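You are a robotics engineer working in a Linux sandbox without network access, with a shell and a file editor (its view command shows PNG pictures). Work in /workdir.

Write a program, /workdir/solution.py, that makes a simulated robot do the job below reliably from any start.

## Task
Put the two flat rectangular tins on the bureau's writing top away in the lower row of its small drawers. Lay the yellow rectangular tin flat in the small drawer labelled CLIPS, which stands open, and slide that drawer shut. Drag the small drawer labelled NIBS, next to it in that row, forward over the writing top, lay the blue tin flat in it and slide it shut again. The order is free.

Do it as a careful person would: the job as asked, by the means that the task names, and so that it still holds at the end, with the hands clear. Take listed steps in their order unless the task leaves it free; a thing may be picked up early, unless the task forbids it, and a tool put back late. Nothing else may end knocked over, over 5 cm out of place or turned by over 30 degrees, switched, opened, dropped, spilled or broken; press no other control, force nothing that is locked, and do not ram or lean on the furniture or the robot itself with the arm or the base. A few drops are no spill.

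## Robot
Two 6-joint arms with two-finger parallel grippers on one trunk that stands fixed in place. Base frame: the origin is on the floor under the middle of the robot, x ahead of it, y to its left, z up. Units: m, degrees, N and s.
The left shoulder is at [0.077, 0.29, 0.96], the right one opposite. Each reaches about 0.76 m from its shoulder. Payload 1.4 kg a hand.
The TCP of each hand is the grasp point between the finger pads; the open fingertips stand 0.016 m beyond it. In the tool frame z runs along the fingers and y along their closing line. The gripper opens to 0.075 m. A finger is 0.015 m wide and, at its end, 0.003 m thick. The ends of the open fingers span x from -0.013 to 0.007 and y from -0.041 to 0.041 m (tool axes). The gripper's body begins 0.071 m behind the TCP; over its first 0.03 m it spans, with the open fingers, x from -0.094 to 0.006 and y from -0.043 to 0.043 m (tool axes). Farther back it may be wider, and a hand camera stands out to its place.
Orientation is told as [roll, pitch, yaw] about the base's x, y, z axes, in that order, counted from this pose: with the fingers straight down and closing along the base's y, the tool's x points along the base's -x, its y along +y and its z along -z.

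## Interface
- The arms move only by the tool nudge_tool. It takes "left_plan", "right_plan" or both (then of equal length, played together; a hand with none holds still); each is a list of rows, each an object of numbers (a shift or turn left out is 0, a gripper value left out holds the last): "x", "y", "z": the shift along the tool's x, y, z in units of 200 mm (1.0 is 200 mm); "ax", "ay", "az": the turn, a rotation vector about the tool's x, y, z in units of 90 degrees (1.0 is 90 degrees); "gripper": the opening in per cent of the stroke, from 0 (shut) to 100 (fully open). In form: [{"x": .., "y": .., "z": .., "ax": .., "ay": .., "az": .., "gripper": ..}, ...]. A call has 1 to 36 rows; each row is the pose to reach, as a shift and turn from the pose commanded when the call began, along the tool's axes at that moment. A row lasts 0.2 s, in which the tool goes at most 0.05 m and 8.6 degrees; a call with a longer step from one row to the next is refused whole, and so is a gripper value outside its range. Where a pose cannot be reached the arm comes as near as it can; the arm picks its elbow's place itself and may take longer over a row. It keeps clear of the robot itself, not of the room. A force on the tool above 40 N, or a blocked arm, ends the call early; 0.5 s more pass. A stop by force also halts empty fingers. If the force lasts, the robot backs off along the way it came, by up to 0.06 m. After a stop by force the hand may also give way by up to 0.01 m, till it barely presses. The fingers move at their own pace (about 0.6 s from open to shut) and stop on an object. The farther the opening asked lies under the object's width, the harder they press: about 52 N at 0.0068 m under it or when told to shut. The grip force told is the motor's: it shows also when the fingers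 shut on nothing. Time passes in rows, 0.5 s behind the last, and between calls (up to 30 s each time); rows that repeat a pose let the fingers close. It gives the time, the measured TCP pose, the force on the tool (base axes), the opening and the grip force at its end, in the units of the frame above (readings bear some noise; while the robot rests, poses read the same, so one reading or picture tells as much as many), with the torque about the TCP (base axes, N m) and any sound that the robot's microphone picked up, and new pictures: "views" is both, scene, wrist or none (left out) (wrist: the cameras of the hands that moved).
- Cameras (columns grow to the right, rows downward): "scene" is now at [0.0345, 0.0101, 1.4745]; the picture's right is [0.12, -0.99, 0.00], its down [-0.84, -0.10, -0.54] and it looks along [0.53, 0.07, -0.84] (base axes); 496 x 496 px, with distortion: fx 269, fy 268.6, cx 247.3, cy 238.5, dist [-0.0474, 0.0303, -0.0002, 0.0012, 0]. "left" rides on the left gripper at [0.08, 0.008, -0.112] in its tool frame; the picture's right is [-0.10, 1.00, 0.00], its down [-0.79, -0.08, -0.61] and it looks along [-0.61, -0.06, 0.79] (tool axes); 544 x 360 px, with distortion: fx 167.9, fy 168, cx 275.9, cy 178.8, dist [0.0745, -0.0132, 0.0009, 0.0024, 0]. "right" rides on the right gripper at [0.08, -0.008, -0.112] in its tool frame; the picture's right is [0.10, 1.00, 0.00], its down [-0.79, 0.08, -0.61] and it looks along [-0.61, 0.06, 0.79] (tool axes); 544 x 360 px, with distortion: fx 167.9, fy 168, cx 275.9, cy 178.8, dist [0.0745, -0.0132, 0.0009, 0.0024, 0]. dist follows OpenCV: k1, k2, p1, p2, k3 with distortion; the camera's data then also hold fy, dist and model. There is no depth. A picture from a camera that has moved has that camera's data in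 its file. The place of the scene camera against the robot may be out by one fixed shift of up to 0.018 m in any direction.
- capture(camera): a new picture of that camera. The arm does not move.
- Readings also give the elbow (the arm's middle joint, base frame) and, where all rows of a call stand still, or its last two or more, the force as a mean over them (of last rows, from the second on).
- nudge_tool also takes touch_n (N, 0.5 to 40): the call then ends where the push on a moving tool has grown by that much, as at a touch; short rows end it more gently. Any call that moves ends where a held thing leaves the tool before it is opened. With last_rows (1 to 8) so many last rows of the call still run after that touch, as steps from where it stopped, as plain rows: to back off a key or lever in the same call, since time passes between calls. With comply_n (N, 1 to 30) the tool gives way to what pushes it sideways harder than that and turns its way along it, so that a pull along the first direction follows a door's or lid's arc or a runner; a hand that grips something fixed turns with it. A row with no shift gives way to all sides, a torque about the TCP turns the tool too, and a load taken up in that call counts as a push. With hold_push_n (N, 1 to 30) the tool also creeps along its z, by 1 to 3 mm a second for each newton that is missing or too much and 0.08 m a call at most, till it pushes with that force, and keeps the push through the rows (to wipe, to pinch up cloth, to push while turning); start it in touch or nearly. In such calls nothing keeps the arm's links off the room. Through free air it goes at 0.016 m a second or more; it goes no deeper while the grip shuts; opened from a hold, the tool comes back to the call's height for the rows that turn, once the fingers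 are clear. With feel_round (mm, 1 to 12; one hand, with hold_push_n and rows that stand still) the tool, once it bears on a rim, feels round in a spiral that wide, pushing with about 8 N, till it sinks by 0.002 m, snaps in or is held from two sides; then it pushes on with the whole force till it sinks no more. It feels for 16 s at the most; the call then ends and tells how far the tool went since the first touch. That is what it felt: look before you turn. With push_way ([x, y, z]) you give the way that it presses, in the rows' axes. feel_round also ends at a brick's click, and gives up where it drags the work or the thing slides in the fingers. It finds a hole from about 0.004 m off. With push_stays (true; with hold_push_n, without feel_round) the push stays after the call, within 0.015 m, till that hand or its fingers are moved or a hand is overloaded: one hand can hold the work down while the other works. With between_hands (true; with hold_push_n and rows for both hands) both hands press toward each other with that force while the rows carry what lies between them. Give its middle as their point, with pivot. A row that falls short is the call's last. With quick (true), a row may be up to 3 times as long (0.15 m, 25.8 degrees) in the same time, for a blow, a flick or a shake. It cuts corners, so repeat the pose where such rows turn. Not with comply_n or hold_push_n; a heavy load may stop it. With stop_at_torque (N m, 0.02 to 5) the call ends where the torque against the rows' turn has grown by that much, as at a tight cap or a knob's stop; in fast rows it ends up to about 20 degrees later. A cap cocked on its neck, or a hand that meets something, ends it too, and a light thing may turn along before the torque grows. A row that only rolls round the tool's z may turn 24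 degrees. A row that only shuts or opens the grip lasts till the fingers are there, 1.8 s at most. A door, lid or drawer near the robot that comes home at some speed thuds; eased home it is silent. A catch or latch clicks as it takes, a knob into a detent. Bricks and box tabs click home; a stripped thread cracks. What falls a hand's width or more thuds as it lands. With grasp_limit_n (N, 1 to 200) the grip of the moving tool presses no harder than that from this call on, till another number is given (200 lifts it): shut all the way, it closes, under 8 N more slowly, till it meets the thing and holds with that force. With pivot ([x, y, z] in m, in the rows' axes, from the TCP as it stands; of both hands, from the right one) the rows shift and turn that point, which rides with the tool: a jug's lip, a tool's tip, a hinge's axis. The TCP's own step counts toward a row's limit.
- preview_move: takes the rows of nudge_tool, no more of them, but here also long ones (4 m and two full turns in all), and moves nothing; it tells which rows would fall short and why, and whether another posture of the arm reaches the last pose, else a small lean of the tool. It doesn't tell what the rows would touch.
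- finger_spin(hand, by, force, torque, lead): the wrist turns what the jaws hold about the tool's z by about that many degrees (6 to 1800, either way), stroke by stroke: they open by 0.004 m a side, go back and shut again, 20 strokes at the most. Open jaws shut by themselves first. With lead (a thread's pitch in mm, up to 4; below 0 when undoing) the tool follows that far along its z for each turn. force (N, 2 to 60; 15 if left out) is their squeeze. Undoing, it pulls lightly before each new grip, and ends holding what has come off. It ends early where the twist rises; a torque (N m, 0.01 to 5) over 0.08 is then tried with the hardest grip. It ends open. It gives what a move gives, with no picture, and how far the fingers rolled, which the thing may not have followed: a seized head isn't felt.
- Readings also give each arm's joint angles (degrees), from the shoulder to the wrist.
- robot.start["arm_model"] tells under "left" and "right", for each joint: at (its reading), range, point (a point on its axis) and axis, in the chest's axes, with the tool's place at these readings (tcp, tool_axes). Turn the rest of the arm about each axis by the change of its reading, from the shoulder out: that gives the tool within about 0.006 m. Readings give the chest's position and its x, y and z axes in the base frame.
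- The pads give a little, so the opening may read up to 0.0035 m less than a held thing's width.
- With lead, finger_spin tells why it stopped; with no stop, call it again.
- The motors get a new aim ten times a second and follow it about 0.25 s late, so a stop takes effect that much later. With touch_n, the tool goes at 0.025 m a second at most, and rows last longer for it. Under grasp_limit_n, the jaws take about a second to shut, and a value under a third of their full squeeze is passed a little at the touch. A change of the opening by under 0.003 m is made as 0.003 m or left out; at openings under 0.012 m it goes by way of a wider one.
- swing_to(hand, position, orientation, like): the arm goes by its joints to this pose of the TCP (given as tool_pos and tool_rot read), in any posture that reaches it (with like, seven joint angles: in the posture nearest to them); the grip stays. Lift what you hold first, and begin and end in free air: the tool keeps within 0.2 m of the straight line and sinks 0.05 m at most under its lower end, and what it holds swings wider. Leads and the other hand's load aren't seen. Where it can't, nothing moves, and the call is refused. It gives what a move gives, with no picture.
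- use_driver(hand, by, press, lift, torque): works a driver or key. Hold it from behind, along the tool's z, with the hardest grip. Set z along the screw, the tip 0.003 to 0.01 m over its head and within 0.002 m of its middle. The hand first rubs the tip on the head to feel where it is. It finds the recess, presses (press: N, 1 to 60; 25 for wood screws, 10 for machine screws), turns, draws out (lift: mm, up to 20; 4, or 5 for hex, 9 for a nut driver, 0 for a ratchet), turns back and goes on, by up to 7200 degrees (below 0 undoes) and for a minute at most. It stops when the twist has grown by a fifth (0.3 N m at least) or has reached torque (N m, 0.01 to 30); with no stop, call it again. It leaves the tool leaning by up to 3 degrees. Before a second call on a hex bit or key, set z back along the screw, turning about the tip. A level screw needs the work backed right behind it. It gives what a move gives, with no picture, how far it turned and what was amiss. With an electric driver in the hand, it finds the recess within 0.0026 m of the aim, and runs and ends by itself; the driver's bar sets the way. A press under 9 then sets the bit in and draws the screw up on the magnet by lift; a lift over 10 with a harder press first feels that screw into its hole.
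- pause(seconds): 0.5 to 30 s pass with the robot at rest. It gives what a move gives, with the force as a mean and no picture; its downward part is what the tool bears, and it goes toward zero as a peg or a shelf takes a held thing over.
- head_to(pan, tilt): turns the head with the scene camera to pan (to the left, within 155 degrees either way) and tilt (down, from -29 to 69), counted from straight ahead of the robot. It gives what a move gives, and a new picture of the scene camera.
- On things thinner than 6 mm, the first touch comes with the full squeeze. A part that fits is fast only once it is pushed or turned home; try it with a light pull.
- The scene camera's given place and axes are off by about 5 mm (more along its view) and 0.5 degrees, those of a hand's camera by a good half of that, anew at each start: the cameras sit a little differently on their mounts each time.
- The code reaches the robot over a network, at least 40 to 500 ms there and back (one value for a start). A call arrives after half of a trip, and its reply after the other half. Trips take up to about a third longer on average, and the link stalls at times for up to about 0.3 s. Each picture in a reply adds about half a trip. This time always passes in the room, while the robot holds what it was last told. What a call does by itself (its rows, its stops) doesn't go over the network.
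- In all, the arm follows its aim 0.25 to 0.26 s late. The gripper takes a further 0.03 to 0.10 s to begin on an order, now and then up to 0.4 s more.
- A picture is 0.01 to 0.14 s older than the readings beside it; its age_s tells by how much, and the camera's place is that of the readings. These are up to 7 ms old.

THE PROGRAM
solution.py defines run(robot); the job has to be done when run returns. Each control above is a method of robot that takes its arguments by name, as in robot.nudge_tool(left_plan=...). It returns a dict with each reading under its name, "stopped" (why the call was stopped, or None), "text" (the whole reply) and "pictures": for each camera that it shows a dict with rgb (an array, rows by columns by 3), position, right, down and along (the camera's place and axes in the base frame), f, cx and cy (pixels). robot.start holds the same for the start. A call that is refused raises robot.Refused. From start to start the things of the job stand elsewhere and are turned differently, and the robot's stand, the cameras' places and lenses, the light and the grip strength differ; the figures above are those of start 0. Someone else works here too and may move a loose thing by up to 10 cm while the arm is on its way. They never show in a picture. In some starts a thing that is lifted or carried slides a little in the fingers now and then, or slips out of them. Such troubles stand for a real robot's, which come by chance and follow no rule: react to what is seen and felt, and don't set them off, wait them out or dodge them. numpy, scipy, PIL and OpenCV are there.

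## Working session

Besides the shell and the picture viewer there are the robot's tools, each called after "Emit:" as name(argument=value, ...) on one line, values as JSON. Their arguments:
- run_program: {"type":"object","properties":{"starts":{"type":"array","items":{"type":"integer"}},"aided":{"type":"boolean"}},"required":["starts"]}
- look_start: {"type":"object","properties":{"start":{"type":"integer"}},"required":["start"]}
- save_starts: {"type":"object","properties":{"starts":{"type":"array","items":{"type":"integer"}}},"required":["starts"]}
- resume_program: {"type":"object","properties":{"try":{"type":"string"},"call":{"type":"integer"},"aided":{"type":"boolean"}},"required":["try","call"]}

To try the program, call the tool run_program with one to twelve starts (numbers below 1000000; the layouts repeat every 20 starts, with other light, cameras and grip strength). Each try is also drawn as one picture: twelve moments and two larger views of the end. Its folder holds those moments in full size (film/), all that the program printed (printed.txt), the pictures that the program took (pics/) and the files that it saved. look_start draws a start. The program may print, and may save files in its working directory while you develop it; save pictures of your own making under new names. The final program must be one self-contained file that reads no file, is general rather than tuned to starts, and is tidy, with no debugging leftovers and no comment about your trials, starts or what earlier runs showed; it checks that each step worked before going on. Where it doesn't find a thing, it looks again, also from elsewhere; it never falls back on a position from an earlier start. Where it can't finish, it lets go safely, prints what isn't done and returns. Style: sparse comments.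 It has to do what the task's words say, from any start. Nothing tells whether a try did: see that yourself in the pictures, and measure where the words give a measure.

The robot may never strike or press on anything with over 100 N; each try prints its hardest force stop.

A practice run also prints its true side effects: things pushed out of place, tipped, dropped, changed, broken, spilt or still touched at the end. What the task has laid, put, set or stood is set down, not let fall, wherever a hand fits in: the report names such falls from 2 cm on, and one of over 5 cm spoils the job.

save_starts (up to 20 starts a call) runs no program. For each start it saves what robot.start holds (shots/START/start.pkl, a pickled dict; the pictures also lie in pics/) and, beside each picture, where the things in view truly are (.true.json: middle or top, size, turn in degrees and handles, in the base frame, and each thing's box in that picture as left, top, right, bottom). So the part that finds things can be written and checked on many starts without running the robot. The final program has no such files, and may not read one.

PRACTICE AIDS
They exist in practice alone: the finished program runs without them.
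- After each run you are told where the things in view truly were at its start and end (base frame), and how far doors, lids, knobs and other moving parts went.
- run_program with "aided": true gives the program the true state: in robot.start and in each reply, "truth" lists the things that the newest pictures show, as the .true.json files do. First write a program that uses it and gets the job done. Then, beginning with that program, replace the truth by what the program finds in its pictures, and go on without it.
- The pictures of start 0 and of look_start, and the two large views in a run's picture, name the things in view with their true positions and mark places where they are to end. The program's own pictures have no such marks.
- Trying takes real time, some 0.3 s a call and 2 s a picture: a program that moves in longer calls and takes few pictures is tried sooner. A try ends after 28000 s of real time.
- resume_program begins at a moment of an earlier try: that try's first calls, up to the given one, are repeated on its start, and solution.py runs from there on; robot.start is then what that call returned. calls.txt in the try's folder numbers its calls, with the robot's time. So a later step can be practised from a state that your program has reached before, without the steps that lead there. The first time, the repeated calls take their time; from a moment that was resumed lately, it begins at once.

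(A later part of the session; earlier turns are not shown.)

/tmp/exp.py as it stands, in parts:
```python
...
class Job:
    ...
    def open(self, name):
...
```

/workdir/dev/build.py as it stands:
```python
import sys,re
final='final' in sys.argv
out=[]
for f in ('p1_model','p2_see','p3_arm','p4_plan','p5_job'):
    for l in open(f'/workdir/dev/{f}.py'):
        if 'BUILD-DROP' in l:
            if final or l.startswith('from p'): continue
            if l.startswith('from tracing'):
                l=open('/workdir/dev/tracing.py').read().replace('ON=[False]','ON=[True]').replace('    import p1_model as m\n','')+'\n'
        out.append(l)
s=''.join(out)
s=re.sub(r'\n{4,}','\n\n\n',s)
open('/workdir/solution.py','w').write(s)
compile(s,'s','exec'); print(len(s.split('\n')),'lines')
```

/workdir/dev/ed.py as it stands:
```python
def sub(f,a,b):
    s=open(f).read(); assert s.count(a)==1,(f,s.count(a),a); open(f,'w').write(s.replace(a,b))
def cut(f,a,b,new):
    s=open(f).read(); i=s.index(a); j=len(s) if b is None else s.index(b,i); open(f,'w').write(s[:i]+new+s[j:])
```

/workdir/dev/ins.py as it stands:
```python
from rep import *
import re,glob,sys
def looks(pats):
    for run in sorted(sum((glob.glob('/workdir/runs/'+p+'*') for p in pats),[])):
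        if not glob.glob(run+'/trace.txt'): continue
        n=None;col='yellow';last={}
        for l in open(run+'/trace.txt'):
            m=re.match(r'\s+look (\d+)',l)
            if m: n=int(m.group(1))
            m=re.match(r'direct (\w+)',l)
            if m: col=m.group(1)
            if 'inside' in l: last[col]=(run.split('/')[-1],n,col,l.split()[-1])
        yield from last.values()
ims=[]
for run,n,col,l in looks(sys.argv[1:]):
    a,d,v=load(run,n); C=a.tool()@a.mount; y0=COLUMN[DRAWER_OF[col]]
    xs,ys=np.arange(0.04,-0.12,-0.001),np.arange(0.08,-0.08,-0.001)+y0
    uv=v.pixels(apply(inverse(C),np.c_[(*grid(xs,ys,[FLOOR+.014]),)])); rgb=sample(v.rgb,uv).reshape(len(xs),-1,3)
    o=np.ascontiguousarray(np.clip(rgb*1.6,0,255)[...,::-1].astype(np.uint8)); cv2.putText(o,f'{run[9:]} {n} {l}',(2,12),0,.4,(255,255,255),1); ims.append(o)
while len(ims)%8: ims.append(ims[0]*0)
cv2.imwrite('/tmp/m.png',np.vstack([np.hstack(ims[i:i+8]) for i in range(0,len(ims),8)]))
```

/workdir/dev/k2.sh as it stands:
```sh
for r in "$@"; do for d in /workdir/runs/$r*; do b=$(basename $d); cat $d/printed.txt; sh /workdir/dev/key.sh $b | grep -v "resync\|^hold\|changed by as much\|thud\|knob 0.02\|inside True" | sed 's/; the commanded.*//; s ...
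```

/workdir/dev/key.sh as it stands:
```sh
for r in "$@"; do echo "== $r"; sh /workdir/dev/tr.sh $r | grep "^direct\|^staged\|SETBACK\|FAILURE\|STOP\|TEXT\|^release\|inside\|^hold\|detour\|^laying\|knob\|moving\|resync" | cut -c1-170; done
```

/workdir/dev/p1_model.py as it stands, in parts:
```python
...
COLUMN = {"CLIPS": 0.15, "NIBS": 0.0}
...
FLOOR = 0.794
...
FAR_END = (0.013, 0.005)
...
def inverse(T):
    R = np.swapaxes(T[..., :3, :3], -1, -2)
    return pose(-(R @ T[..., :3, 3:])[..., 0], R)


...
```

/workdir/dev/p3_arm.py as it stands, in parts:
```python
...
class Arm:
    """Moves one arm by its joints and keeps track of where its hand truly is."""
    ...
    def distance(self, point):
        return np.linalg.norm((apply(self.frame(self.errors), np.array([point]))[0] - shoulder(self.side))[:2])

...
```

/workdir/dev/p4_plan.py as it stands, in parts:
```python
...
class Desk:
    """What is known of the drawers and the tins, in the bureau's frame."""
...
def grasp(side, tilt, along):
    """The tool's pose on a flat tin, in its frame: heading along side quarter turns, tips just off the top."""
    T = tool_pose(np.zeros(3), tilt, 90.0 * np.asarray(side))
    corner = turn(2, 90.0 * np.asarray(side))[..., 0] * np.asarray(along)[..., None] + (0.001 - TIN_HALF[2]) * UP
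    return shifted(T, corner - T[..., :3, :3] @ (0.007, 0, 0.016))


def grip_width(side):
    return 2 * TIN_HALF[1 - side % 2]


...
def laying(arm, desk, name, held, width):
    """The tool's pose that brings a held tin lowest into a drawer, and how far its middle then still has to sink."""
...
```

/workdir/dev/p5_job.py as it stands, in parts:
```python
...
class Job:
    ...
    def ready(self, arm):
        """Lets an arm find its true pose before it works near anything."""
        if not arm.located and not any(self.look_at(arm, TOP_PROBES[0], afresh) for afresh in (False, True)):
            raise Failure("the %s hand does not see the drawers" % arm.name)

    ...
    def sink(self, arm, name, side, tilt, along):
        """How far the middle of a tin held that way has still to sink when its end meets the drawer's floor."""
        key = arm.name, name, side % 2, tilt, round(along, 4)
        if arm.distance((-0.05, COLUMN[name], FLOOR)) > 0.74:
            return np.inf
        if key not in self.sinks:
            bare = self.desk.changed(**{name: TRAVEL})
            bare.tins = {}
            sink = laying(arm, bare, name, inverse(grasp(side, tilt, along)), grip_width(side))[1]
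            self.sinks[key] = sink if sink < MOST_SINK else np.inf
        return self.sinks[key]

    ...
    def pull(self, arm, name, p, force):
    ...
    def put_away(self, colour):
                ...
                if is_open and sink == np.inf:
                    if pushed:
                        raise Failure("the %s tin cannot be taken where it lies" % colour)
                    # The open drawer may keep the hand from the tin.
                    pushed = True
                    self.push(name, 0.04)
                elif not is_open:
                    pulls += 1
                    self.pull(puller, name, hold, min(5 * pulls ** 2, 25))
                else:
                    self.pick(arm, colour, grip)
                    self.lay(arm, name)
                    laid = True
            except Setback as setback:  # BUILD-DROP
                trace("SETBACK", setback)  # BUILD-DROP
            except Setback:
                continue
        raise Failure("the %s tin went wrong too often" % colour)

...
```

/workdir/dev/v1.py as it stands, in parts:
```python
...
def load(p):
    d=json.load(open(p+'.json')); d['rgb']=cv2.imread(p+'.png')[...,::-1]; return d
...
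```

View /tmp/m.png

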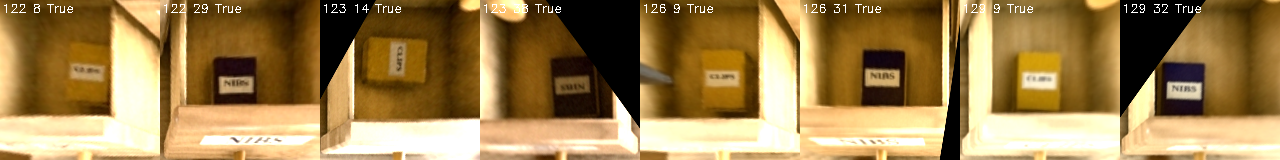

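```bash
cd /workdir; grep -v "^    f" runs/039_start123/trace.txt | cut -c1-170 | sed -n 1,110p | grep -v "^  [lr] t"; cd dev; python3 - <<'E'
import pickle,glob
from p4_plan import *
np.set_printoptions(suppress=True,linewidth=200,precision=1)
for n in range(1,14):
    try: d=pickle.load(open('../runs/039_start123/look%02d.pkl'%n,'rb'))
    except Exception as e: print(e); break
    a=Arm.__new__(Arm); a.__dict__.update(d['arm'])
    desk=Desk()
    print(n,a.name,a.errors*([1]*6+[1000]*3+[1]),round(a.distance((-.05,.15,FLOOR))*1000), a.located and [round(laying(a,desk,'CLIPS',inverse(grasp(s,t,FAR_END[s%2])),grip_width(s))[1]*1000,1) for s,t in((0,10),(0,20),(0,30),(1,10),(1,30))])
E
```

```text
bureau (array([742. , -72.2]), np.float64(-0.2))
  fix 116/122 moves tip by [-23.1 -12.1 -10. ]
  CLIPS 111.6
  look 1 at [-240.5   90.2  975.3]
  spot yellow (array([-250.9,  196.8]), np.float64(-48.5))
  spot blue (array([-247.5,   77.2]), np.float64(-23.5))
direct yellow 10.5 left (0, np.float64(30.0), np.float64(0.013)) False
  fix 159/163 moves tip by [-29.3 -10.3  11.6]
  look 2 at [-239.7  140.4  943.3]
  fix 29/36 moves tip by [ 0.3 -1.7  1.4]
  look 3 at [-257.9  202.8  837.1]
  spot yellow (array([-247.8,  196.8]), np.float64(-46.9))
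  look 4 at [-246.8  196.4  814.4]
  spot yellow (array([-249.8,  193. ]), np.float64(-53.2))
  look 5 at [-242.2  183.1  794.8]
  spot yellow (array([-248.9,  194.2]), np.float64(-48.2))
  gripped 0.0433
  held [-3.4  0.   4.8  0.9] 0.91 0.89 0.92
  fix 16/17 moves tip by [ 0.1  2.4 -0.5]
  look 6 at [-243.   186.   811.6]
laying [-44.3 171.6 846.4] 27.6
  STOP stopped in row 6 (left hand): the held thing left the tool; the commanded pose is now the measured one
  resync
  synced [0.  0.4 0. ]
SETBACK the tin slipped out of the fingers
  fix 104/114 moves tip by [-0.8  0.3 -1.1]
  look 7 at [-257.8   66.2  921.6]
  spot yellow (array([-216. ,  139.4]), np.float64(127.3))
  spot blue (array([-247. ,   76.9]), np.float64(-25.3))
direct yellow 14.8 left (3, np.float64(30.0), np.float64(0.005)) False
  fix 60/60 moves tip by [-1.4  0.  -0.9]
  look 8 at [-233.5  126.   836.7]
  spot yellow (array([-215.5,  140.4]), np.float64(128.2))
  fix 51/53 moves tip by [-1.3 -1.8 -0.1]
  look 9 at [-220.8  133.3  811.3]
  spot yellow (array([-214.8,  140.2]), np.float64(127.8))
  fix 39/40 moves tip by [0.  0.4 0.1]
  look 10 at [-211.5  142.9  793.7]
  spot yellow (array([-214.3,  140.4]), np.float64(127.0))
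  gripped 0.0593
  held [-1.  -0.4  2.6 -1.5] 0.86 0.92 0.95
  fix 45/46 moves tip by [-0.8  0.3 -0.6]
  look 11 at [-214.3  144.1  810.2]
laying [-43.8 165.3 848.3] 35.6
  held [-1.4 -0.2  4.7  2. ] 0.88 0.9 0.92
  fix 112/112 moves tip by [-2.1 -1.6 -0.9]
  NIBS 0.2
  look 12 at [-71.3 162.  904.9]
  held [ 0.5  0.  -1.9 -9.1] 0.19 0.73 0.72
  fix 59/95 moves tip by [-0.3 -0.9 -0. ]
  look 13 at [-59.7 161.5 873.3]
release [0.4 1.9 1.7] [-40.7 167.2 838.3]
  fix 121/139 moves tip by [1.8 2.7 0.5]
  NIBS -0.2
  look 14 at [-116.6  160.6  959.8]
  inside True
hold [(array([ 0.1,  0. , 22.6, -1.6, 84.3]), 15.4, 'left')]
  fix 38/41 moves tip by [ 0.7 -0.5  2.6]
  look 15 at [-148.3  201.9  853.5]
  STOP stopped in row 8 (left hand): the force on the tool changed by as much as was asked; the commanded pose now lies on the row's line, as far along as th
  TEXT ['heard: thud']
  resync
  synced [-0.4 -0.3  0.3]
  fix 24/24 moves tip by [ 0.1  3.3 -2. ]
  look 16 at [-50.9 204.8 843.2]
  fix 99/117 moves tip by [-1.  -2.6 -0.6]
  CLIPS -0.1
  NIBS -0.1
  look 17 at [-121.6  157.   956.2]
  fix 162/164 moves tip by [1.3 2.1 0.3]
1 right [ 0.6  0.3  0.4  1.2  1.8 -7.2 16.5  3.9  0.1 -0.3] 754 [41.7, 42.4, 43.2, 48.8, 49.6]
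2 left [ 0.9 -0.3  0.1 -3.5 -0.3 -2.1 33.2 -1.4  0.1  0. ] 702 [23.5, 25.9, 29.4, 30.6, 34.1]
3 left [ 0.3 -0.3  0.2 -4.2 -1.4 -2.5 34.6 -0.5  0.2 -0.3] 704 [24.0, 27.4, 29.9, 31.1, 34.6]
4 left [ 0.3 -0.3  0.2 -4.2 -1.4 -2.5 34.6 -0.5  0.2 -0.3] 704 [24.0, 27.4, 29.9, 31.1, 34.6]
5 left [ 0.3 -0.3  0.2 -4.2 -1.4 -2.5 34.6 -0.5  0.2 -0.3] 704 [24.0, 27.4, 29.9, 31.1, 34.6]
6 left [ 0.1 -0.3  0.1 -4.2 -1.2 -2.6 35.1 -0.7  0.2 -0.4] 705 [24.7, 27.5, 30.1, 31.3, 34.8]
7 left [ 0.1 -0.2  0.2 -4.  -1.1 -2.6 35.3 -0.7  0.2 -0.4] 705 [24.7, 27.7, 30.1, 31.4, 34.8]
8 left [ 0.1  0.1 -0.3 -3.9 -1.3 -2.6 36.8 -1.4  0.1 -0.5] 707 [25.4, 28.1, 30.6, 32.4, 35.4]
9 left [ 0.3  0.2 -0.5 -3.8 -1.5 -2.7 37.6 -1.7  0.1 -0.5] 707 [25.8, 28.4, 30.9, 32.6, 35.7]
10 left [ 0.3  0.3 -0.6 -3.8 -1.4 -2.7 37.9 -1.8  0.1 -0.4] 708 [25.8, 28.4, 30.9, 32.7, 36.1]
11 left [ 0.3  0.4 -0.7 -3.7 -1.4 -2.8 38.3 -2.   0.1 -0.4] 708 [26.0, 28.6, 31.0, 32.9, 35.9]
12 left [ 0.3  0.5 -0.9 -3.5 -1.6 -2.9 39.8 -1.8  0.2 -0.5] 710 [27.2, 29.0, 31.5, 34.2, 36.5]
13 left [ 0.4  0.6 -1.  -3.5 -1.7 -3.4 40.  -1.9  0.2 -0.5] 710 [27.3, 29.1, 31.6, 34.3, 36.6]
```

```bash
cd /workdir/dev; python3 - <<'E'
from ed import *
sub('p5_job.py','''        key = arm.name, name, side % 2, tilt, round(along, 4)
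        if arm.distance((-0.05, COLUMN[name], FLOOR)) > 0.74:
            return np.inf
''','''        distance = arm.distance((-0.05, COLUMN[name], FLOOR))
        if distance > 0.74:
            return np.inf
        key = arm.name, name, round(distance / 0.006), side % 2, tilt, round(along, 4)
''')
sub('p5_job.py','''                    self.pull(puller, name, hold, min(5 * pulls ** 2, 25))
                else:
''','''                    self.pull(puller, name, hold, min(5 * pulls ** 2, 25))
                elif not arm.located:
                    self.ready(arm)
                else:
''')
E
python3 build.py
```

```text
1627 lines
```

Emit:
run_program(starts=[123,112,130,131,132,133,134,135,136,137,138,139])

```text
start 123: the program ran to its end; ended at 326 s after 142 calls; force stops 0; side effects: none; picture: runs/040_start123/film.png
truly, at the start (base frame, m): paper clip tin middle [0.513, 0.133, 0.782], turned -138.0 degrees; pigeon clips top [0.74, 0.086, 0.794], turned 0.0 degrees; clips drawer middle [0.708, 0.086, 0.812], slid to 0.112 (shut 0.0, open 0.112); nibs drawer middle [0.82, -0.064, 0.812], slid to 0.0 (shut 0.0, open 0.112); nib tin middle [0.516, 0.013, 0.782], turned 65.0 degrees; polishing block middle [0.566, -0.315, 0.792], turned -80.0 degrees
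truly, at the end (base frame, m): clips drawer middle [0.82, 0.086, 0.812], slid to -0.0 (shut 0.0, open 0.112); nibs drawer middle [0.82, -0.064, 0.812], slid to -0.0 (shut 0.0, open 0.112); nib tin middle [0.835, -0.076, 0.8], turned 80.0 degrees; polishing block middle [0.566, -0.315, 0.792], turned -80.0 degrees; beeswax tin middle [0.696, -0.33, 0.787], turned -90.0 degrees
truly, parts that move: clips drawer slides from 0 (shut) to 112 (open) mm: 112 at the start, -0 to 112 on the way, -0 at the end; nibs drawer slides from 0 (shut) to 112 (open) mm: 0 at the start, 0 to 112 on the way, -0 at the end; bills drawer slides from 0 (shut) to 112 (open) mm: 0 at the start, 0 to 0 on the way, 0 at the end; receipts drawer slides from 0 (shut) to 112 (open) mm: 0 at the start, 0 to 0 on the way, 0 at the end; left cookbook cupboard door turns from 0 (shut) to 100 (open) degrees: 0 at the start, 0 to 0 on the way, 0 at the end; recipes drawer slides from 0 (shut) to 112 (open) mm: 0 at the start, 0 to 0 on the way, 0 at the end; top bureau drawer slides from 0 (shut) to 304 (open) mm: 0 at the start, 0 to 0 on the way, 0 at the end; sealing wax drawer slides from 0 (shut) to 112 (open) mm: 0 at the start, 0 to 0 on the way, 0 at the end

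start 112: the program ran to its end; ended at 415 s after 154 calls; force stops 0; side effects: none; picture: runs/040_start112/film.png
truly, at the start (base frame, m): paper clip tin middle [0.58, -0.002, 0.782], turned 44.0 degrees; clips drawer middle [0.708, -0.014, 0.812], slid to 0.112 (shut 0.0, open 0.112); nibs drawer middle [0.82, -0.164, 0.812], slid to 0.0 (shut 0.0, open 0.112); nib tin middle [0.515, -0.194, 0.782], turned 159.0 degrees; polishing block middle [0.566, -0.366, 0.792], turned -80.0 degrees
truly, at the end (base frame, m): paper clip tin middle [0.836, -0.02, 0.8], turned 101.0 degrees; clips drawer middle [0.82, -0.014, 0.812], slid to -0.0 (shut 0.0, open 0.112); nibs drawer middle [0.82, -0.164, 0.812], slid to -0.0 (shut 0.0, open 0.112); nib tin middle [0.846, -0.17, 0.8], turned 87.0 degrees; polishing block middle [0.566, -0.366, 0.792], turned -80.0 degrees; label pad middle [0.65, 0.4, 0.807], turned 0.0 degrees
truly, parts that move: clips drawer slides from 0 (shut) to 112 (open) mm: 112 at the start, -0 to 112 on the way, -0 at the end; nibs drawer slides from 0 (shut) to 112 (open) mm: 0 at the start, 0 to 112 on the way, -0 at the end; recipes drawer slides from 0 (shut) to 112 (open) mm: 0 at the start, 0 to 0 on the way, 0 at the end; receipts drawer slides from 0 (shut) to 112 (open) mm: 0 at the start, 0 to 0 on the way, 0 at the end; sealing wax drawer slides from 0 (shut) to 112 (open) mm: 0 at the start, 0 to 0 on the way, 0 at the end; coins drawer slides from 0 (shut) to 112 (open) mm: 0 at the start, 0 to 0 on the way, 0 at the end; top bureau drawer slides from 0 (shut) to 304 (open) mm: 0 at the start, 0 to 0 on the way, 0 at the end; spare keys drawer slides from 0 (shut) to 112 (open) mm: 0 at the start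, 0 to 0 on the way, 0 at the end

start 130: the program ran to its end; ended at 323 s after 141 calls; force stops 0; side effects: none; picture: runs/040_start130/film.png
truly, at the start (base frame, m): paper clip tin middle [0.512, 0.088, 0.782], turned -178.0 degrees; clips drawer middle [0.708, 0.086, 0.812], slid to 0.112 (shut 0.0, open 0.112); nibs drawer middle [0.82, -0.064, 0.812], slid to 0.0 (shut 0.0, open 0.112); nib tin middle [0.548, -0.041, 0.782], turned 73.0 degrees; polishing block middle [0.566, -0.278, 0.792], turned -80.0 degrees
truly, at the end (base frame, m): clips drawer middle [0.82, 0.086, 0.812], slid to -0.0 (shut 0.0, open 0.112); nibs drawer middle [0.82, -0.064, 0.812], slid to -0.0 (shut 0.0, open 0.112); nib tin middle [0.825, -0.08, 0.8], turned 93.0 degrees; polishing block middle [0.566, -0.278, 0.792], turned -80.0 degrees; label pad middle [0.65, 0.5, 0.807], turned 0.0 degrees; beeswax tin middle [0.696, -0.33, 0.787], turned -90.0 degrees
truly, parts that move: clips drawer slides from 0 (shut) to 112 (open) mm: 112 at the start, -0 to 112 on the way, -0 at the end; nibs drawer slides from 0 (shut) to 112 (open) mm: 0 at the start, 0 to 112 on the way, -0 at the end; bills drawer slides from 0 (shut) to 112 (open) mm: 0 at the start, 0 to 0 on the way, 0 at the end; receipts drawer slides from 0 (shut) to 112 (open) mm: 0 at the start, 0 to 0 on the way, 0 at the end; top bureau drawer slides from 0 (shut) to 304 (open) mm: 0 at the start, 0 to 0 on the way, 0 at the end; recipes drawer slides from 0 (shut) to 112 (open) mm: 0 at the start, 0 to 0 on the way, 0 at the end; sealing wax drawer slides from 0 (shut) to 112 (open) mm: 0 at the start, 0 to 0 on the way, 0 at the end; left cookbook cupboard door turns from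 0 (shut) to 100 (open) degrees: 0 at the start, 0 to 0 on the way, 0 at the end

start 131: the program ran to its end; ended at 305 s after 128 calls; force stops 0; side effects: none; picture: runs/040_start131/film.png
truly, at the start (base frame, m): paper clip tin middle [0.456, 0.236, 0.782], turned 86.0 degrees; pigeon clips top [0.69, 0.236, 0.794], turned 0.0 degrees; clips drawer middle [0.658, 0.236, 0.812], slid to 0.112 (shut 0.0, open 0.112); nibs drawer middle [0.77, 0.086, 0.812], slid to 0.0 (shut 0.0, open 0.112); nib tin middle [0.539, 0.057, 0.782], turned 78.0 degrees; polishing block middle [0.562, -0.18, 0.792], turned -80.0 degrees; beeswax tin middle [0.646, -0.18, 0.787], turned -90.0 degrees
truly, at the end (base frame, m): clips drawer middle [0.77, 0.236, 0.812], slid to -0.0 (shut 0.0, open 0.112); nibs drawer middle [0.77, 0.086, 0.812], slid to -0.0 (shut 0.0, open 0.112); polishing block middle [0.562, -0.18, 0.792], turned -80.0 degrees; beeswax tin middle [0.646, -0.18, 0.787], turned -90.0 degrees
truly, parts that move: clips drawer slides from 0 (shut) to 112 (open) mm: 112 at the start, -0 to 112 on the way, -0 at the end; nibs drawer slides from 0 (shut) to 112 (open) mm: 0 at the start, 0 to 112 on the way, -0 at the end; bills drawer slides from 0 (shut) to 112 (open) mm: 0 at the start, 0 to 0 on the way, 0 at the end; receipts drawer slides from 0 (shut) to 112 (open) mm: 0 at the start, 0 to 0 on the way, 0 at the end; left cookbook cupboard door turns from 0 (shut) to 100 (open) degrees: 0 at the start, 0 to 0 on the way, 0 at the end; top bureau drawer slides from 0 (shut) to 304 (open) mm: 0 at the start, 0 to 0 on the way, 0 at the end; recipes drawer slides from 0 (shut) to 112 (open) mm: 0 at the start, 0 to 0 on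 the way, 0 at the end; sealing wax drawer slides from 0 (shut) to 112 (open) mm: 0 at the start, 0 to 0 on the way, 0 at the end

start 132: the program ran to its end; ended at 342 s after 134 calls; force stops 0; side effects: none; picture: runs/040_start132/film.png
truly, at the start (base frame, m): paper clip tin middle [0.58, -0.002, 0.782], turned 44.0 degrees; pigeon clips top [0.74, -0.014, 0.794], turned 0.0 degrees; clips drawer middle [0.708, -0.014, 0.812], slid to 0.112 (shut 0.0, open 0.112); nibs drawer middle [0.82, -0.164, 0.812], slid to 0.0 (shut 0.0, open 0.112); nib tin middle [0.515, -0.194, 0.782], turned 159.0 degrees; polishing block middle [0.566, -0.366, 0.792], turned -80.0 degrees
truly, at the end (base frame, m): paper clip tin middle [0.833, -0.026, 0.8], turned 91.0 degrees; clips drawer middle [0.82, -0.014, 0.812], slid to -0.0 (shut 0.0, open 0.112); nibs drawer middle [0.82, -0.164, 0.812], slid to -0.0 (shut 0.0, open 0.112); nib tin middle [0.833, -0.18, 0.8], turned 97.0 degrees; polishing block middle [0.566, -0.366, 0.792], turned -80.0 degrees; label pad middle [0.65, 0.4, 0.807], turned 0.0 degrees
truly, parts that move: clips drawer slides from 0 (shut) to 112 (open) mm: 112 at the start, -0 to 112 on the way, -0 at the end; nibs drawer slides from 0 (shut) to 112 (open) mm: 0 at the start, 0 to 110.5 on the way, -0 at the end; bills drawer slides from 0 (shut) to 112 (open) mm: 0 at the start, 0 to 0 on the way, 0 at the end; receipts drawer slides from 0 (shut) to 112 (open) mm: 0 at the start, 0 to 0 on the way, 0 at the end; left cookbook cupboard door turns from 0 (shut) to 100 (open) degrees: 0 at the start, 0 to 0 on the way, 0 at the end; recipes drawer slides from 0 (shut) to 112 (open) mm: 0 at the start, 0 to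 0 on the way, 0 at the end; top bureau drawer slides from 0 (shut) to 304 (open) mm: 0 at the start, 0 to 0 on the way, 0 at the end; sealing wax drawer slides from 0 (shut) to 112 (open) mm: 0 at the start, 0 to 0 on the way, 0 at the end

start 133: the program ran to its end; ended at 339 s after 161 calls; force stops 0; side effects: none; picture: runs/040_start133/film.png
truly, at the start (base frame, m): paper clip tin middle [0.565, 0.111, 0.782], turned -66.0 degrees; clips drawer middle [0.708, 0.086, 0.812], slid to 0.112 (shut 0.0, open 0.112); nibs drawer middle [0.82, -0.064, 0.812], slid to 0.0 (shut 0.0, open 0.112); nib tin middle [0.591, 0.014, 0.782], turned 149.0 degrees; polishing block middle [0.566, -0.3, 0.792], turned -80.0 degrees; beeswax tin middle [0.696, -0.33, 0.787], turned -90.0 degrees; top bureau drawer middle [0.657, -0.14, 0.648], slid to 0.0 (shut 0.0, open 0.304)
truly, at the end (base frame, m): clips drawer middle [0.82, 0.086, 0.812], slid to -0.0 (shut 0.0, open 0.112); nibs drawer middle [0.82, -0.064, 0.812], slid to -0.0 (shut 0.0, open 0.112); nib tin middle [0.846, -0.083, 0.8], turned 87.0 degrees; polishing block middle [0.566, -0.3, 0.792], turned -80.0 degrees; label pad middle [0.65, 0.5, 0.807], turned 0.0 degrees; beeswax tin middle [0.696, -0.33, 0.787], turned -90.0 degrees
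truly, parts that move: clips drawer slides from 0 (shut) to 112 (open) mm: 112 at the start, -0 to 112 on the way, -0 at the end; nibs drawer slides from 0 (shut) to 112 (open) mm: 0 at the start, 0 to 109.1 on the way, -0 at the end; top bureau drawer slides from 0 (shut) to 304 (open) mm: 0 at the start, 0 to 0 on the way, 0 at the end; bills drawer slides from 0 (shut) to 112 (open) mm: 0 at the start, 0 to 0 on the way, 0 at the end; receipts drawer slides from 0 (shut) to 112 (open) mm: 0 at the start, 0 to 0 on the way, 0 at the end; recipes drawer slides from 0 (shut) to 112 (open) mm: 0 at the start, 0 to 0 on the way, 0 at the end; sealing wax drawer slides from 0 (shut) to 112 (open) mm: 0 at the start, 0 to 0 on the way, 0 at the end; left cookbook cupboard door turns from 0 (shut) to 100 (open) degrees: 0 at the start, 0 to 0 on the way, 0 at the end

start 134: the program ran to its end; ended at 286 s after 127 calls; force stops 0; side effects: none; picture: runs/040_start134/film.png
truly, at the start (base frame, m): paper clip tin middle [0.529, -0.108, 0.782], turned 46.0 degrees; clips drawer middle [0.708, -0.114, 0.812], slid to 0.112 (shut 0.0, open 0.112); nibs drawer middle [0.82, -0.264, 0.812], slid to 0.0 (shut 0.0, open 0.112); nib tin middle [0.621, -0.181, 0.782], turned -170.0 degrees; polishing block middle [0.594, -0.53, 0.792], turned -80.0 degrees
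truly, at the end (base frame, m): clips drawer middle [0.82, -0.114, 0.812], slid to -0.0 (shut 0.0, open 0.112); nibs drawer middle [0.82, -0.264, 0.812], slid to -0.0 (shut 0.0, open 0.112); label pad middle [0.65, 0.3, 0.807], turned 0.0 degrees; polishing block middle [0.594, -0.53, 0.792], turned -80.0 degrees
truly, parts that move: clips drawer slides from 0 (shut) to 112 (open) mm: 112 at the start, -0 to 112 on the way, -0 at the end; nibs drawer slides from 0 (shut) to 112 (open) mm: 0 at the start, 0 to 112 on the way, -0 at the end; bills drawer slides from 0 (shut) to 112 (open) mm: 0 at the start, 0 to 0 on the way, 0 at the end; receipts drawer slides from 0 (shut) to 112 (open) mm: 0 at the start, 0 to 0 on the way, 0 at the end; left cookbook cupboard door turns from 0 (shut) to 100 (open) degrees: 0 at the start, 0 to 0 on the way, 0 at the end; top bureau drawer slides from 0 (shut) to 304 (open) mm: 0 at the start, 0 to 0 on the way, 0 at the end; recipes drawer slides from 0 (shut) to 112 (open) mm: 0 at the start, 0 to 0 on the way, 0 at the end; sealing wax drawer slides from 0 (shut) to 112 (open) mm: 0 at the start, 0 to 0 on the way, 0 at the end

start 135: the program ran to its end; ended at 292 s after 119 calls; force stops 0; side effects: none; picture: runs/040_start135/film.png
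truly, at the start (base frame, m): paper clip tin middle [0.606, 0.248, 0.782], turned -106.0 degrees; pigeon clips top [0.74, 0.186, 0.794], turned 0.0 degrees; clips drawer middle [0.708, 0.186, 0.812], slid to 0.112 (shut 0.0, open 0.112); nibs drawer middle [0.82, 0.036, 0.812], slid to 0.0 (shut 0.0, open 0.112); nib tin middle [0.545, 0.043, 0.782], turned 94.0 degrees; polishing block middle [0.601, -0.23, 0.792], turned -80.0 degrees
truly, at the end (base frame, m): clips drawer middle [0.82, 0.186, 0.812], slid to -0.0 (shut 0.0, open 0.112); nibs drawer middle [0.82, 0.036, 0.812], slid to -0.0 (shut 0.0, open 0.112); polishing block middle [0.601, -0.23, 0.792], turned -80.0 degrees; beeswax tin middle [0.696, -0.23, 0.787], turned -90.0 degrees
truly, parts that move: clips drawer slides from 0 (shut) to 112 (open) mm: 112 at the start, -0 to 112 on the way, -0 at the end; nibs drawer slides from 0 (shut) to 112 (open) mm: 0 at the start, 0 to 110.4 on the way, -0 at the end; bills drawer slides from 0 (shut) to 112 (open) mm: 0 at the start, 0 to 0 on the way, 0 at the end; receipts drawer slides from 0 (shut) to 112 (open) mm: 0 at the start, 0 to 0 on the way, 0 at the end; top bureau drawer slides from 0 (shut) to 304 (open) mm: 0 at the start, 0 to 0 on the way, 0 at the end; recipes drawer slides from 0 (shut) to 112 (open) mm: 0 at the start, 0 to 0 on the way, 0 at the end; sealing wax drawer slides from 0 (shut) to 112 (open) mm: 0 at the start, 0 to 0 on the way, 0 at the end; left cookbook cupboard door turns from 0 (shut) to 100 (open) degrees: 0 at the start, 0 to 0 on the way, 0 at the end

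start 136: the program ran to its end; ended at 288 s after 124 calls; force stops 0; side effects: none; picture: runs/040_start136/film.png
truly, at the start (base frame, m): paper clip tin middle [0.532, 0.044, 0.782], turned -88.0 degrees; clips drawer middle [0.708, 0.086, 0.812], slid to 0.112 (shut 0.0, open 0.112); nibs drawer middle [0.82, -0.064, 0.812], slid to 0.0 (shut 0.0, open 0.112); nib tin middle [0.553, -0.034, 0.782], turned 56.0 degrees; polishing block middle [0.566, -0.282, 0.792], turned -80.0 degrees
truly, at the end (base frame, m): clips drawer middle [0.82, 0.086, 0.812], slid to -0.0 (shut 0.0, open 0.112); nibs drawer middle [0.82, -0.064, 0.812], slid to -0.0 (shut 0.0, open 0.112); nib tin middle [0.826, -0.079, 0.8], turned 94.0 degrees; polishing block middle [0.566, -0.282, 0.792], turned -80.0 degrees; beeswax tin middle [0.696, -0.33, 0.787], turned -90.0 degrees; label pad middle [0.65, 0.5, 0.807], turned 0.0 degrees
truly, parts that move: clips drawer slides from 0 (shut) to 112 (open) mm: 112 at the start, -0 to 112 on the way, -0 at the end; nibs drawer slides from 0 (shut) to 112 (open) mm: 0 at the start, 0 to 112 on the way, -0 at the end; bills drawer slides from 0 (shut) to 112 (open) mm: 0 at the start, 0 to 0 on the way, 0 at the end; receipts drawer slides from 0 (shut) to 112 (open) mm: 0 at the start, 0 to 0 on the way, 0 at the end; top bureau drawer slides from 0 (shut) to 304 (open) mm: 0 at the start, 0 to 0 on the way, 0 at the end; recipes drawer slides from 0 (shut) to 112 (open) mm: 0 at the start, 0 to 0 on the way, 0 at the end; left cookbook cupboard door turns from 0 (shut) to 100 (open) degrees: 0 at the start, 0 to 0 on the way, 0 at the end; sealing wax drawer slides from 0 (shut) to 112 (open) mm: 0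 at the start, 0 to 0 on the way, 0 at the end

start 137: the program ran to its end; ended at 322 s after 140 calls; force stops 0; side effects: none; picture: runs/040_start137/film.png
truly, at the start (base frame, m): paper clip tin middle [0.574, 0.121, 0.782], turned 62.0 degrees; pigeon clips top [0.74, 0.086, 0.794], turned 0.0 degrees; clips drawer middle [0.708, 0.086, 0.812], slid to 0.112 (shut 0.0, open 0.112); nibs drawer middle [0.82, -0.064, 0.812], slid to 0.0 (shut 0.0, open 0.112); nib tin middle [0.527, -0.039, 0.782], turned -70.0 degrees; polishing block middle [0.605, -0.33, 0.792], turned -80.0 degrees; beeswax tin middle [0.696, -0.33, 0.787], turned -90.0 degrees; top bureau drawer middle [0.657, -0.14, 0.648], slid to 0.0 (shut 0.0, open 0.304)
truly, at the end (base frame, m): clips drawer middle [0.82, 0.086, 0.812], slid to -0.0 (shut 0.0, open 0.112); nibs drawer middle [0.82, -0.064, 0.812], slid to -0.0 (shut 0.0, open 0.112); nib tin middle [0.832, -0.076, 0.8], turned -99.0 degrees; polishing block middle [0.605, -0.33, 0.792], turned -80.0 degrees; beeswax tin middle [0.696, -0.33, 0.787], turned -90.0 degrees; label pad middle [0.65, 0.5, 0.807], turned 0.0 degrees
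truly, parts that move: clips drawer slides from 0 (shut) to 112 (open) mm: 112 at the start, -0 to 112 on the way, -0 at the end; nibs drawer slides from 0 (shut) to 112 (open) mm: 0 at the start, 0 to 112 on the way, -0 at the end; top bureau drawer slides from 0 (shut) to 304 (open) mm: 0 at the start, 0 to 0 on the way, 0 at the end; bills drawer slides from 0 (shut) to 112 (open) mm: 0 at the start, 0 to 0 on the way, 0 at the end; receipts drawer slides from 0 (shut) to 112 (open) mm: 0 at the start, 0 to 0 on the way, 0 at the end; recipes drawer slides from 0 (shut) to 112 (open) mm: 0 at the start, 0 to 0 on the way, 0 at the end; sealing wax drawer slides from 0 (shut) to 112 (open) mm: 0 at the start, 0 to 0 on the way, 0 at the end; left cookbook cupboard door turns from 0 (shut) to 100 (open) degrees: 0 at the start, 0 to 0 on the way, 0 at the end

start 138: the program ran to its end; ended at 367 s after 148 calls; force stops 0; side effects: none; picture: runs/040_start138/film.png
truly, at the start (base frame, m): paper clip tin middle [0.558, 0.077, 0.782], turned 159.0 degrees; pigeon clips top [0.74, 0.086, 0.794], turned 0.0 degrees; clips drawer middle [0.708, 0.086, 0.812], slid to 0.112 (shut 0.0, open 0.112); nibs drawer middle [0.82, -0.064, 0.812], slid to 0.0 (shut 0.0, open 0.112); nib tin middle [0.547, -0.084, 0.782], turned 26.0 degrees; polishing block middle [0.566, -0.285, 0.792], turned -80.0 degrees
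truly, at the end (base frame, m): clips drawer middle [0.82, 0.086, 0.812], slid to -0.0 (shut 0.0, open 0.112); nibs drawer middle [0.82, -0.064, 0.812], slid to -0.0 (shut 0.0, open 0.112); nib tin middle [0.821, -0.082, 0.8], turned 90.0 degrees; polishing block middle [0.566, -0.285, 0.792], turned -80.0 degrees; beeswax tin middle [0.696, -0.33, 0.787], turned -90.0 degrees; label pad middle [0.65, 0.5, 0.807], turned 0.0 degrees
truly, parts that move: clips drawer slides from 0 (shut) to 112 (open) mm: 112 at the start, -0 to 112 on the way, -0 at the end; nibs drawer slides from 0 (shut) to 112 (open) mm: 0 at the start, 0 to 109.4 on the way, -0 at the end; receipts drawer slides from 0 (shut) to 112 (open) mm: 0 at the start, 0 to 0 on the way, 0 at the end; bills drawer slides from 0 (shut) to 112 (open) mm: 0 at the start, 0 to 0 on the way, 0 at the end; top bureau drawer slides from 0 (shut) to 304 (open) mm: 0 at the start, 0 to 0 on the way, 0 at the end; recipes drawer slides from 0 (shut) to 112 (open) mm: 0 at the start, 0 to 0 on the way, 0 at the end; sealing wax drawer slides from 0 (shut) to 112 (open) mm: 0 at the start, 0 to 0 on the way, 0 at the end; middle bureau drawer slides from 0 (shut) to 304 (open) mm: 0 at the start, 0 to 0 on the way, 0 at the end

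start 139: the program ran to its end; ended at 353 s after 158 calls; force stops 0; side effects: none; picture: runs/040_start139/film.png
truly, at the start (base frame, m): paper clip tin middle [0.694, -0.299, 0.782], turned -165.0 degrees; pigeon clips top [0.686, -0.44, 0.794], turned -90.0 degrees; clips drawer middle [0.686, -0.408, 0.812], slid to 0.112 (shut 0.0, open 0.112); nibs drawer middle [0.536, -0.52, 0.812], slid to 0.0 (shut 0.0, open 0.112); nib tin middle [0.594, -0.275, 0.782], turned -153.0 degrees; coins drawer middle [0.236, -0.52, 0.897], slid to 0.0 (shut 0.0, open 0.112); beeswax tin middle [0.27, -0.396, 0.787], turned 180.0 degrees; polishing block middle [0.332, -0.266, 0.792], turned -170.0 degrees; jams tin middle [0.392, -0.551, 1.051], turned 178.0 degrees; spare keys drawer middle [0.236, -0.52, 0.812], slid to 0.0 (shut 0.0, open 0.112); recipes drawer middle [0.386, -0.52, 0.897], slid to 0.0 (shut 0.0, open 0.112); right cookbook cupboard door middle [0.308, -0.454, 1.287], turned to 0.0 degrees (shut 0.0, open 100.0); sealing wax drawer middle [0.386, -0.52, 0.812], slid to 0.0 (shut 0.0, open 0.112); mocha cup middle [0.341, -0.536, 1.307], turned 129.0 degrees; soups tin middle [0.528, -0.55, 1.051], turned -175.0 degrees; receipts drawer middle [0.536, -0.52, 0.897], slid to 0.0 (shut 0.0, open 0.112)
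truly, at the end (base frame, m): clips drawer middle [0.686, -0.52, 0.812], slid to 0.0001 (shut 0.0, open 0.112); nibs drawer middle [0.536, -0.52, 0.812], slid to -0.0 (shut 0.0, open 0.112); polishing block middle [0.332, -0.266, 0.792], turned -170.0 degrees; beeswax tin middle [0.27, -0.396, 0.787], turned 180.0 degrees; recipes drawer middle [0.386, -0.52, 0.897], slid to 0.0 (shut 0.0, open 0.112); jams tin middle [0.392, -0.551, 1.051], turned 178.0 degrees; coins drawer middle [0.236, -0.52, 0.897], slid to 0.0 (shut 0.0, open 0.112); sealing wax drawer middle [0.386, -0.52, 0.812], slid to 0.0 (shut 0.0, open 0.112); spare keys drawer middle [0.236, -0.52, 0.812], slid to 0.0 (shut 0.0, open 0.112); right cookbook cupboard door middle [0.308, -0.454, 1.287], turned to 0.0 degrees (shut 0.0, open 100.0); receipts drawer middle [0.536, -0.52, 0.897], slid to 0.0 (shut 0.0, open 0.112); mocha cup middle [0.341, -0.536, 1.307], turned 129.0 degrees; top bureau drawer middle [0.46, -0.357, 0.648], slid to 0.0 (shut 0.0, open 0.304); mocha cup middle [0.447, -0.54, 1.307], turned 130.0 degrees; cakes tin middle [0.654, -0.553, 1.051], turned 176.0 degrees; left cookbook cupboard door middle [0.612, -0.454, 1.287], turned to 0.0 degrees (shut 0.0, open 100.0)
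truly, parts that move: clips drawer slides from 0 (shut) to 112 (open) mm: 112 at the start, 0.1 to 112 on the way, 0.1 at the end; nibs drawer slides from 0 (shut) to 112 (open) mm: 0 at the start, 0 to 112 on the way, -0 at the end; coins drawer slides from 0 (shut) to 112 (open) mm: 0 at the start, 0 to 0 on the way, 0 at the end; spare keys drawer slides from 0 (shut) to 112 (open) mm: 0 at the start, 0 to 0 on the way, 0 at the end; recipes drawer slides from 0 (shut) to 112 (open) mm: 0 at the start, 0 to 0 on the way, 0 at the end; right cookbook cupboard door turns from 0 (shut) to 100 (open) degrees: 0 at the start, 0 to 0 on the way, 0 at the end; sealing wax drawer slides from 0 (shut) to 112 (open) mm: 0 at the start, 0 to 0 on the way, 0 at the end; receipts drawer slides from 0 (shut) to 112 (open) mm: 0 at the start, 0 to 0 on the way, 0 at the end
```

```bash
cd /workdir; sh dev/k2.sh 040 | sed 's/|release[^|]*//g' | cut -c1-520; cd dev; python3 ins.py 040
```

```text
== 040_start112|direct yellow 36.1 left 0, 35.0, 0.013 False|staged 33.6 left 0, 30.0, -0.007 [-230., 165.], -45|direct yellow inf None None False|staged 35.5 left 0, 30.0, -0.007 [-230., 90.], -30|direct yellow 35.5 right 0, 25.0, 0.013 False|staged 33.6 left 0, 35.0, -0.007 [-230., 65.], -30|laying [-45.8 130. 853.2] 34.2|direct blue 15.4 right 0, 20.0, 0.013 True|staged 15.5 right 0, 15.0, -0.015 [-230., 115.], 45|direct blue 15.5 right 0, 35.0, 0.013 False|laying [-24.4 -8.4 831.4] 12.3|
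== 040_start123|direct yellow 10.2 left 0, 30.0, 0.013 False|direct yellow 23.4 left 0, 10.0, 0.013 False|laying [-41.4 167.5 845.1] 23.0|laying [-46.2 166.9 847.6] 25.5|direct blue 25.2 right 0, 30.0, 0.013 True|staged 16.7 right 0, 25.0, -0.007 [-230., -85.], -45|direct blue 16.7 right 0, 20.0, 0.013 True|staged 25.2 right 0, 25.0, 0.002999999999999999 [-230., 115.], 30|direct blue 25.2 right 0, 30.0, 0.013 False|laying [-44.5 -18.5 841.9] 25.7| inside False|
== 040_start130|direct yellow 14.5 left 0, 25.0, 0.013 False|laying [-25.5 158.4 830.4] 14.4|direct blue 14.7 right 0, 25.0, 0.013 True|staged 15.7 left 0, 25.0, -0.007 [-230., 90.], 0|direct blue 15.7 right 0, 30.0, 0.013 False|direct blue 26.1 right 0, 30.0, 0.013 False|laying [-43.3 -15.9 841.8] 25.7| inside False|
== 040_start131|direct yellow 7.0 left 0, 35.0, 0.013 False|laying [-30.4 156.2 822.2] 6.2|direct blue 9.0 left 0, 35.0, 0.002999999999999999 True|staged 7.2 left 0, 15.0, -0.007 [-170., 115.], 0|direct blue 7.2 left 0, 35.0, 0.013 False|laying [-41.8 11.9 831.7] 15.5| STOP row 7 left hand: the held thing left the tool|SETBACK the tin slipped out of the fingers|direct blue 7.2 left 0, 35.0, 0.013 False|laying [-28.9 6.8 824.1] 7.5|
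== 040_start132|direct yellow 31.3 left 0, 30.0, 0.013 False|staged 28.4 left 0, 30.0, -0.007 [-230., 165.], -30|direct yellow inf None None False|staged 34.7 left 0, 30.0, -0.007 [-230., 90.], -30|direct yellow 34.7 right 0, 25.0, 0.013 False|staged 33.5 left 0, 35.0, -0.007 [-230., 65.], -30|laying [-46.1 129.5 852.9] 35.7|direct blue 13.6 right 2, 30.0, 0.013 True|staged 13.6 right 2, 15.0, -0.015 [-230., 115.], -135|SETBACK the tin lies elsewhere now|direct blue 13.6 right 2, 30.0, 0.013 False|laying [-40.1 -17
== 040_start133|direct yellow 17.3 left 0, 40.0, 0.013 False|laying [-24.5 157.2 831.8] 14.5| still moving|direct blue 30.2 right 0, 40.0, 0.013 True|staged 28.9 right 0, 35.0, -0.007 [-215., 115.], 45|direct blue 28.9 right 0, 35.0, 0.013 False|staged 28.9 right 0, 30.0, -0.007 [-215., 115.], 45|direct blue 28.9 right 0, 35.0, 0.013 False|staged 22.1 right 0, 30.0, -0.007 [-245., -35.], 90|direct blue 22.1 right 0, 10.0, 0.013 False|laying [-41.7 -20.1 845.1] 24.7| inside False|
== 040_start134|direct yellow 10.1 right 0, 30.0, 0.013 False|SETBACK the tin lies elsewhere now|direct yellow 10.1 right 0, 30.0, 0.013 False|laying [-26.6 143.2 826.5] 10.8|direct blue 12.7 right 3, 35.0, -0.015 True|staged 7.0 right 3, 20.0, -0.005 [-185., 115.], 90|direct blue 7.0 right 0, 35.0, 0.013 False|laying [-29.5 -1. 820.9] 8.3|
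== 040_start135|direct yellow 8.4 left 0, 35.0, 0.013 False|laying [-27.9 156.2 823.7] 5.4|direct blue 27.4 left 0, 25.0, 0.013 True|staged 23.5 left 0, 15.0, -0.007 [-230., 115.], -15|direct blue 23.5 left 0, 10.0, 0.013 False|laying [-40.8 17.3 845.2] 24.1|
== 040_start136|direct yellow 14.7 left 0, 25.0, 0.013 False|direct yellow 22.0 left 0, 20.0, 0.013 False|laying [-24.7 159.6 832.8] 16.3|direct blue 26.1 right 0, 35.0, 0.013 True|staged 24.6 left 0, 25.0, -0.007 [-230., 115.], 30|direct blue 24.6 right 0, 30.0, 0.013 False|laying [-43.4 -14.7 840.7] 25.1| inside False|
== 040_start137|direct yellow 24.5 left 0, 30.0, 0.013 False|laying [-39.9 168.3 840.2] 22.0|direct blue 14.8 right 0, 25.0, 0.013 True|staged 14.8 right 0, 10.0, -0.007 [-230., -85.], 0|direct blue 20.1 right 0, 10.0, 0.013 True|staged 25.5 right 0, 25.0, -0.015 [-230., 115.], 30|direct blue 25.5 right 0, 30.0, 0.013 False|laying [-44.2 -18.4 841.9] 27.5| inside False|
== 040_start138|direct yellow 28.1 left 1, 20.0, 0.005 False|staged 20.1 right 2, 35.0, -0.007 [-245., 165.], -90|direct yellow 20.1 left 0, 10.0, 0.013 False|SETBACK the tin lies elsewhere now|direct yellow 24.2 left 0, 25.0, 0.013 False|laying [-43. 165.7 841.2] 25.2|direct blue 26.2 right 1, 20.0, 0.005 True|staged 15.8 left 0, 35.0, -0.007 [-230., 115.], 15|direct blue 15.8 right 0, 30.0, 0.013 False|laying [-42.5 -19.1 841.6] 27.3| inside False|
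== 040_start139|direct yellow inf None None False|staged inf None None False|direct yellow inf None None True|staged 16.0 right 1, 35.0, -0.005 [-170., -35.], -30|direct yellow 16.0 right 2, 10.0, 0.013 False|laying [-43.2 153.6 835.8] 17.2|direct blue 8.2 right 0, 30.0, 0.013 False|laying [-34.8 -2.4 824.6] 9.0|
```

View /tmp/m.png

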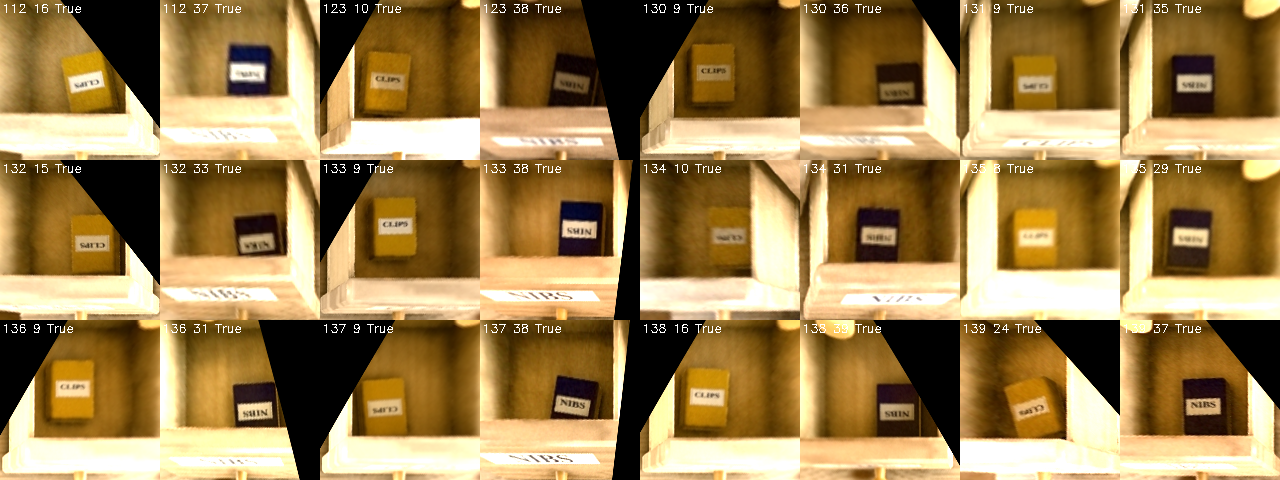

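```bash
cd /workdir; for s in 123 137; do grep "^hold\|^direct\|^staged\|spot blue" runs/040_start$s/trace.txt | cut -c1-200 | uniq; done
```

```text
  spot blue (array([-247.3,   77.1]), np.float64(-25.9))
direct yellow 10.2 left (0, np.float64(30.0), np.float64(0.013)) False
direct yellow 23.4 left (0, np.float64(10.0), np.float64(0.013)) False
hold [(array([ 0. ,  0. , 21.6, -3.9, 70.5]), 15.6, 'left')]
  spot blue (array([-249.2,   76. ]), np.float64(-25.7))
hold [(array([46. , -1. , 16.5]), 4.7, 'right')]
direct blue 25.2 right (0, np.float64(30.0), np.float64(0.013)) True
staged 16.7 right (0, np.float64(25.0), np.float64(-0.007000000000000001)) (array([-230.,  -85.]), -45)
  spot blue (array([-247.7,   75.9]), np.float64(-28.0))
  spot blue (array([-246. ,   74.7]), np.float64(-25.5))
  spot blue (array([-246.9,   75.1]), np.float64(-26.0))
  spot blue (array([-232.7,  -81.8]), np.float64(-46.1))
hold [(array([67.9, -7.6, 19.8]), 4.0, 'right')]
direct blue 16.7 right (0, np.float64(20.0), np.float64(0.013)) True
staged 25.2 right (0, np.float64(25.0), np.float64(0.002999999999999999)) (array([-230.,  115.]), 30)
  spot blue (array([-232.1,  -82.1]), np.float64(-46.6))
  spot blue (array([-233. ,  -82.6]), np.float64(-47.4))
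  spot blue (array([-233.2,  -82.7]), np.float64(-45.1))
  spot blue (array([-230.9,  116. ]), np.float64(30.5))
hold [(array([67.6, -8. , 16.8]), 4.0, 'right')]
direct blue 25.2 right (0, np.float64(30.0), np.float64(0.013)) False
  spot blue (array([-231.1,  114.4]), np.float64(30.8))
  spot blue (array([-231. ,  115.1]), np.float64(31.2))
  spot blue (array([-230.4,  114.8]), np.float64(31.2))
hold [(array([-0. ,  0. , 20.1,  3.5, 74.2]), 16.0, 'right')]
  spot blue None
  spot blue (array([-236.3,   24.7]), np.float64(21.9))
direct yellow 24.5 left (0, np.float64(30.0), np.float64(0.013)) False
hold [(array([-0. ,  0. , 21.9, -4.5, 88.5]), 15.9, 'left')]
  spot blue (array([-238.1,   28.4]), np.float64(18.0))
hold [(array([48.3, -1.6,  9. ]), 4.4, 'right')]
direct blue 14.8 right (0, np.float64(25.0), np.float64(0.013)) True
staged 14.8 right (0, np.float64(10.0), np.float64(-0.007000000000000001)) (array([-230.,  -85.]), 0)
  spot blue (array([-235.1,   25.3]), np.float64(21.3))
  spot blue (array([-235. ,   25.4]), np.float64(20.8))
  spot blue (array([-234.3,   25. ]), np.float64(20.6))
  spot blue (array([-226.2,  -83.8]), np.float64(-0.5))
hold [(array([66.9, -8.8, 17.6]), 4.0, 'right')]
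direct blue 20.1 right (0, np.float64(10.0), np.float64(0.013)) True
staged 25.5 right (0, np.float64(25.0), np.float64(-0.015000000000000001)) (array([-230.,  115.]), 30)
  spot blue (array([-225.3,  -83.1]), np.float64(0.2))
  spot blue (array([-225.4,  -83.9]), np.float64(-0.3))
  spot blue (array([-225.8,  -83.4]), np.float64(1.3))
  spot blue (array([-229.8,  116.5]), np.float64(30.2))
hold [(array([67.4, -7.9, 12.9]), 4.0, 'right')]
direct blue 25.5 right (0, np.float64(30.0), np.float64(0.013)) False
  spot blue (array([-229.9,  116.3]), np.float64(28.7))
  spot blue (array([-229.9,  116.9]), np.float64(29.3))
  spot blue (array([-229.3,  117.4]), np.float64(30.1))
hold [(array([ -0.1,   0. ,  19.5,   3.9, -79.3]), 15.8, 'right')]
```

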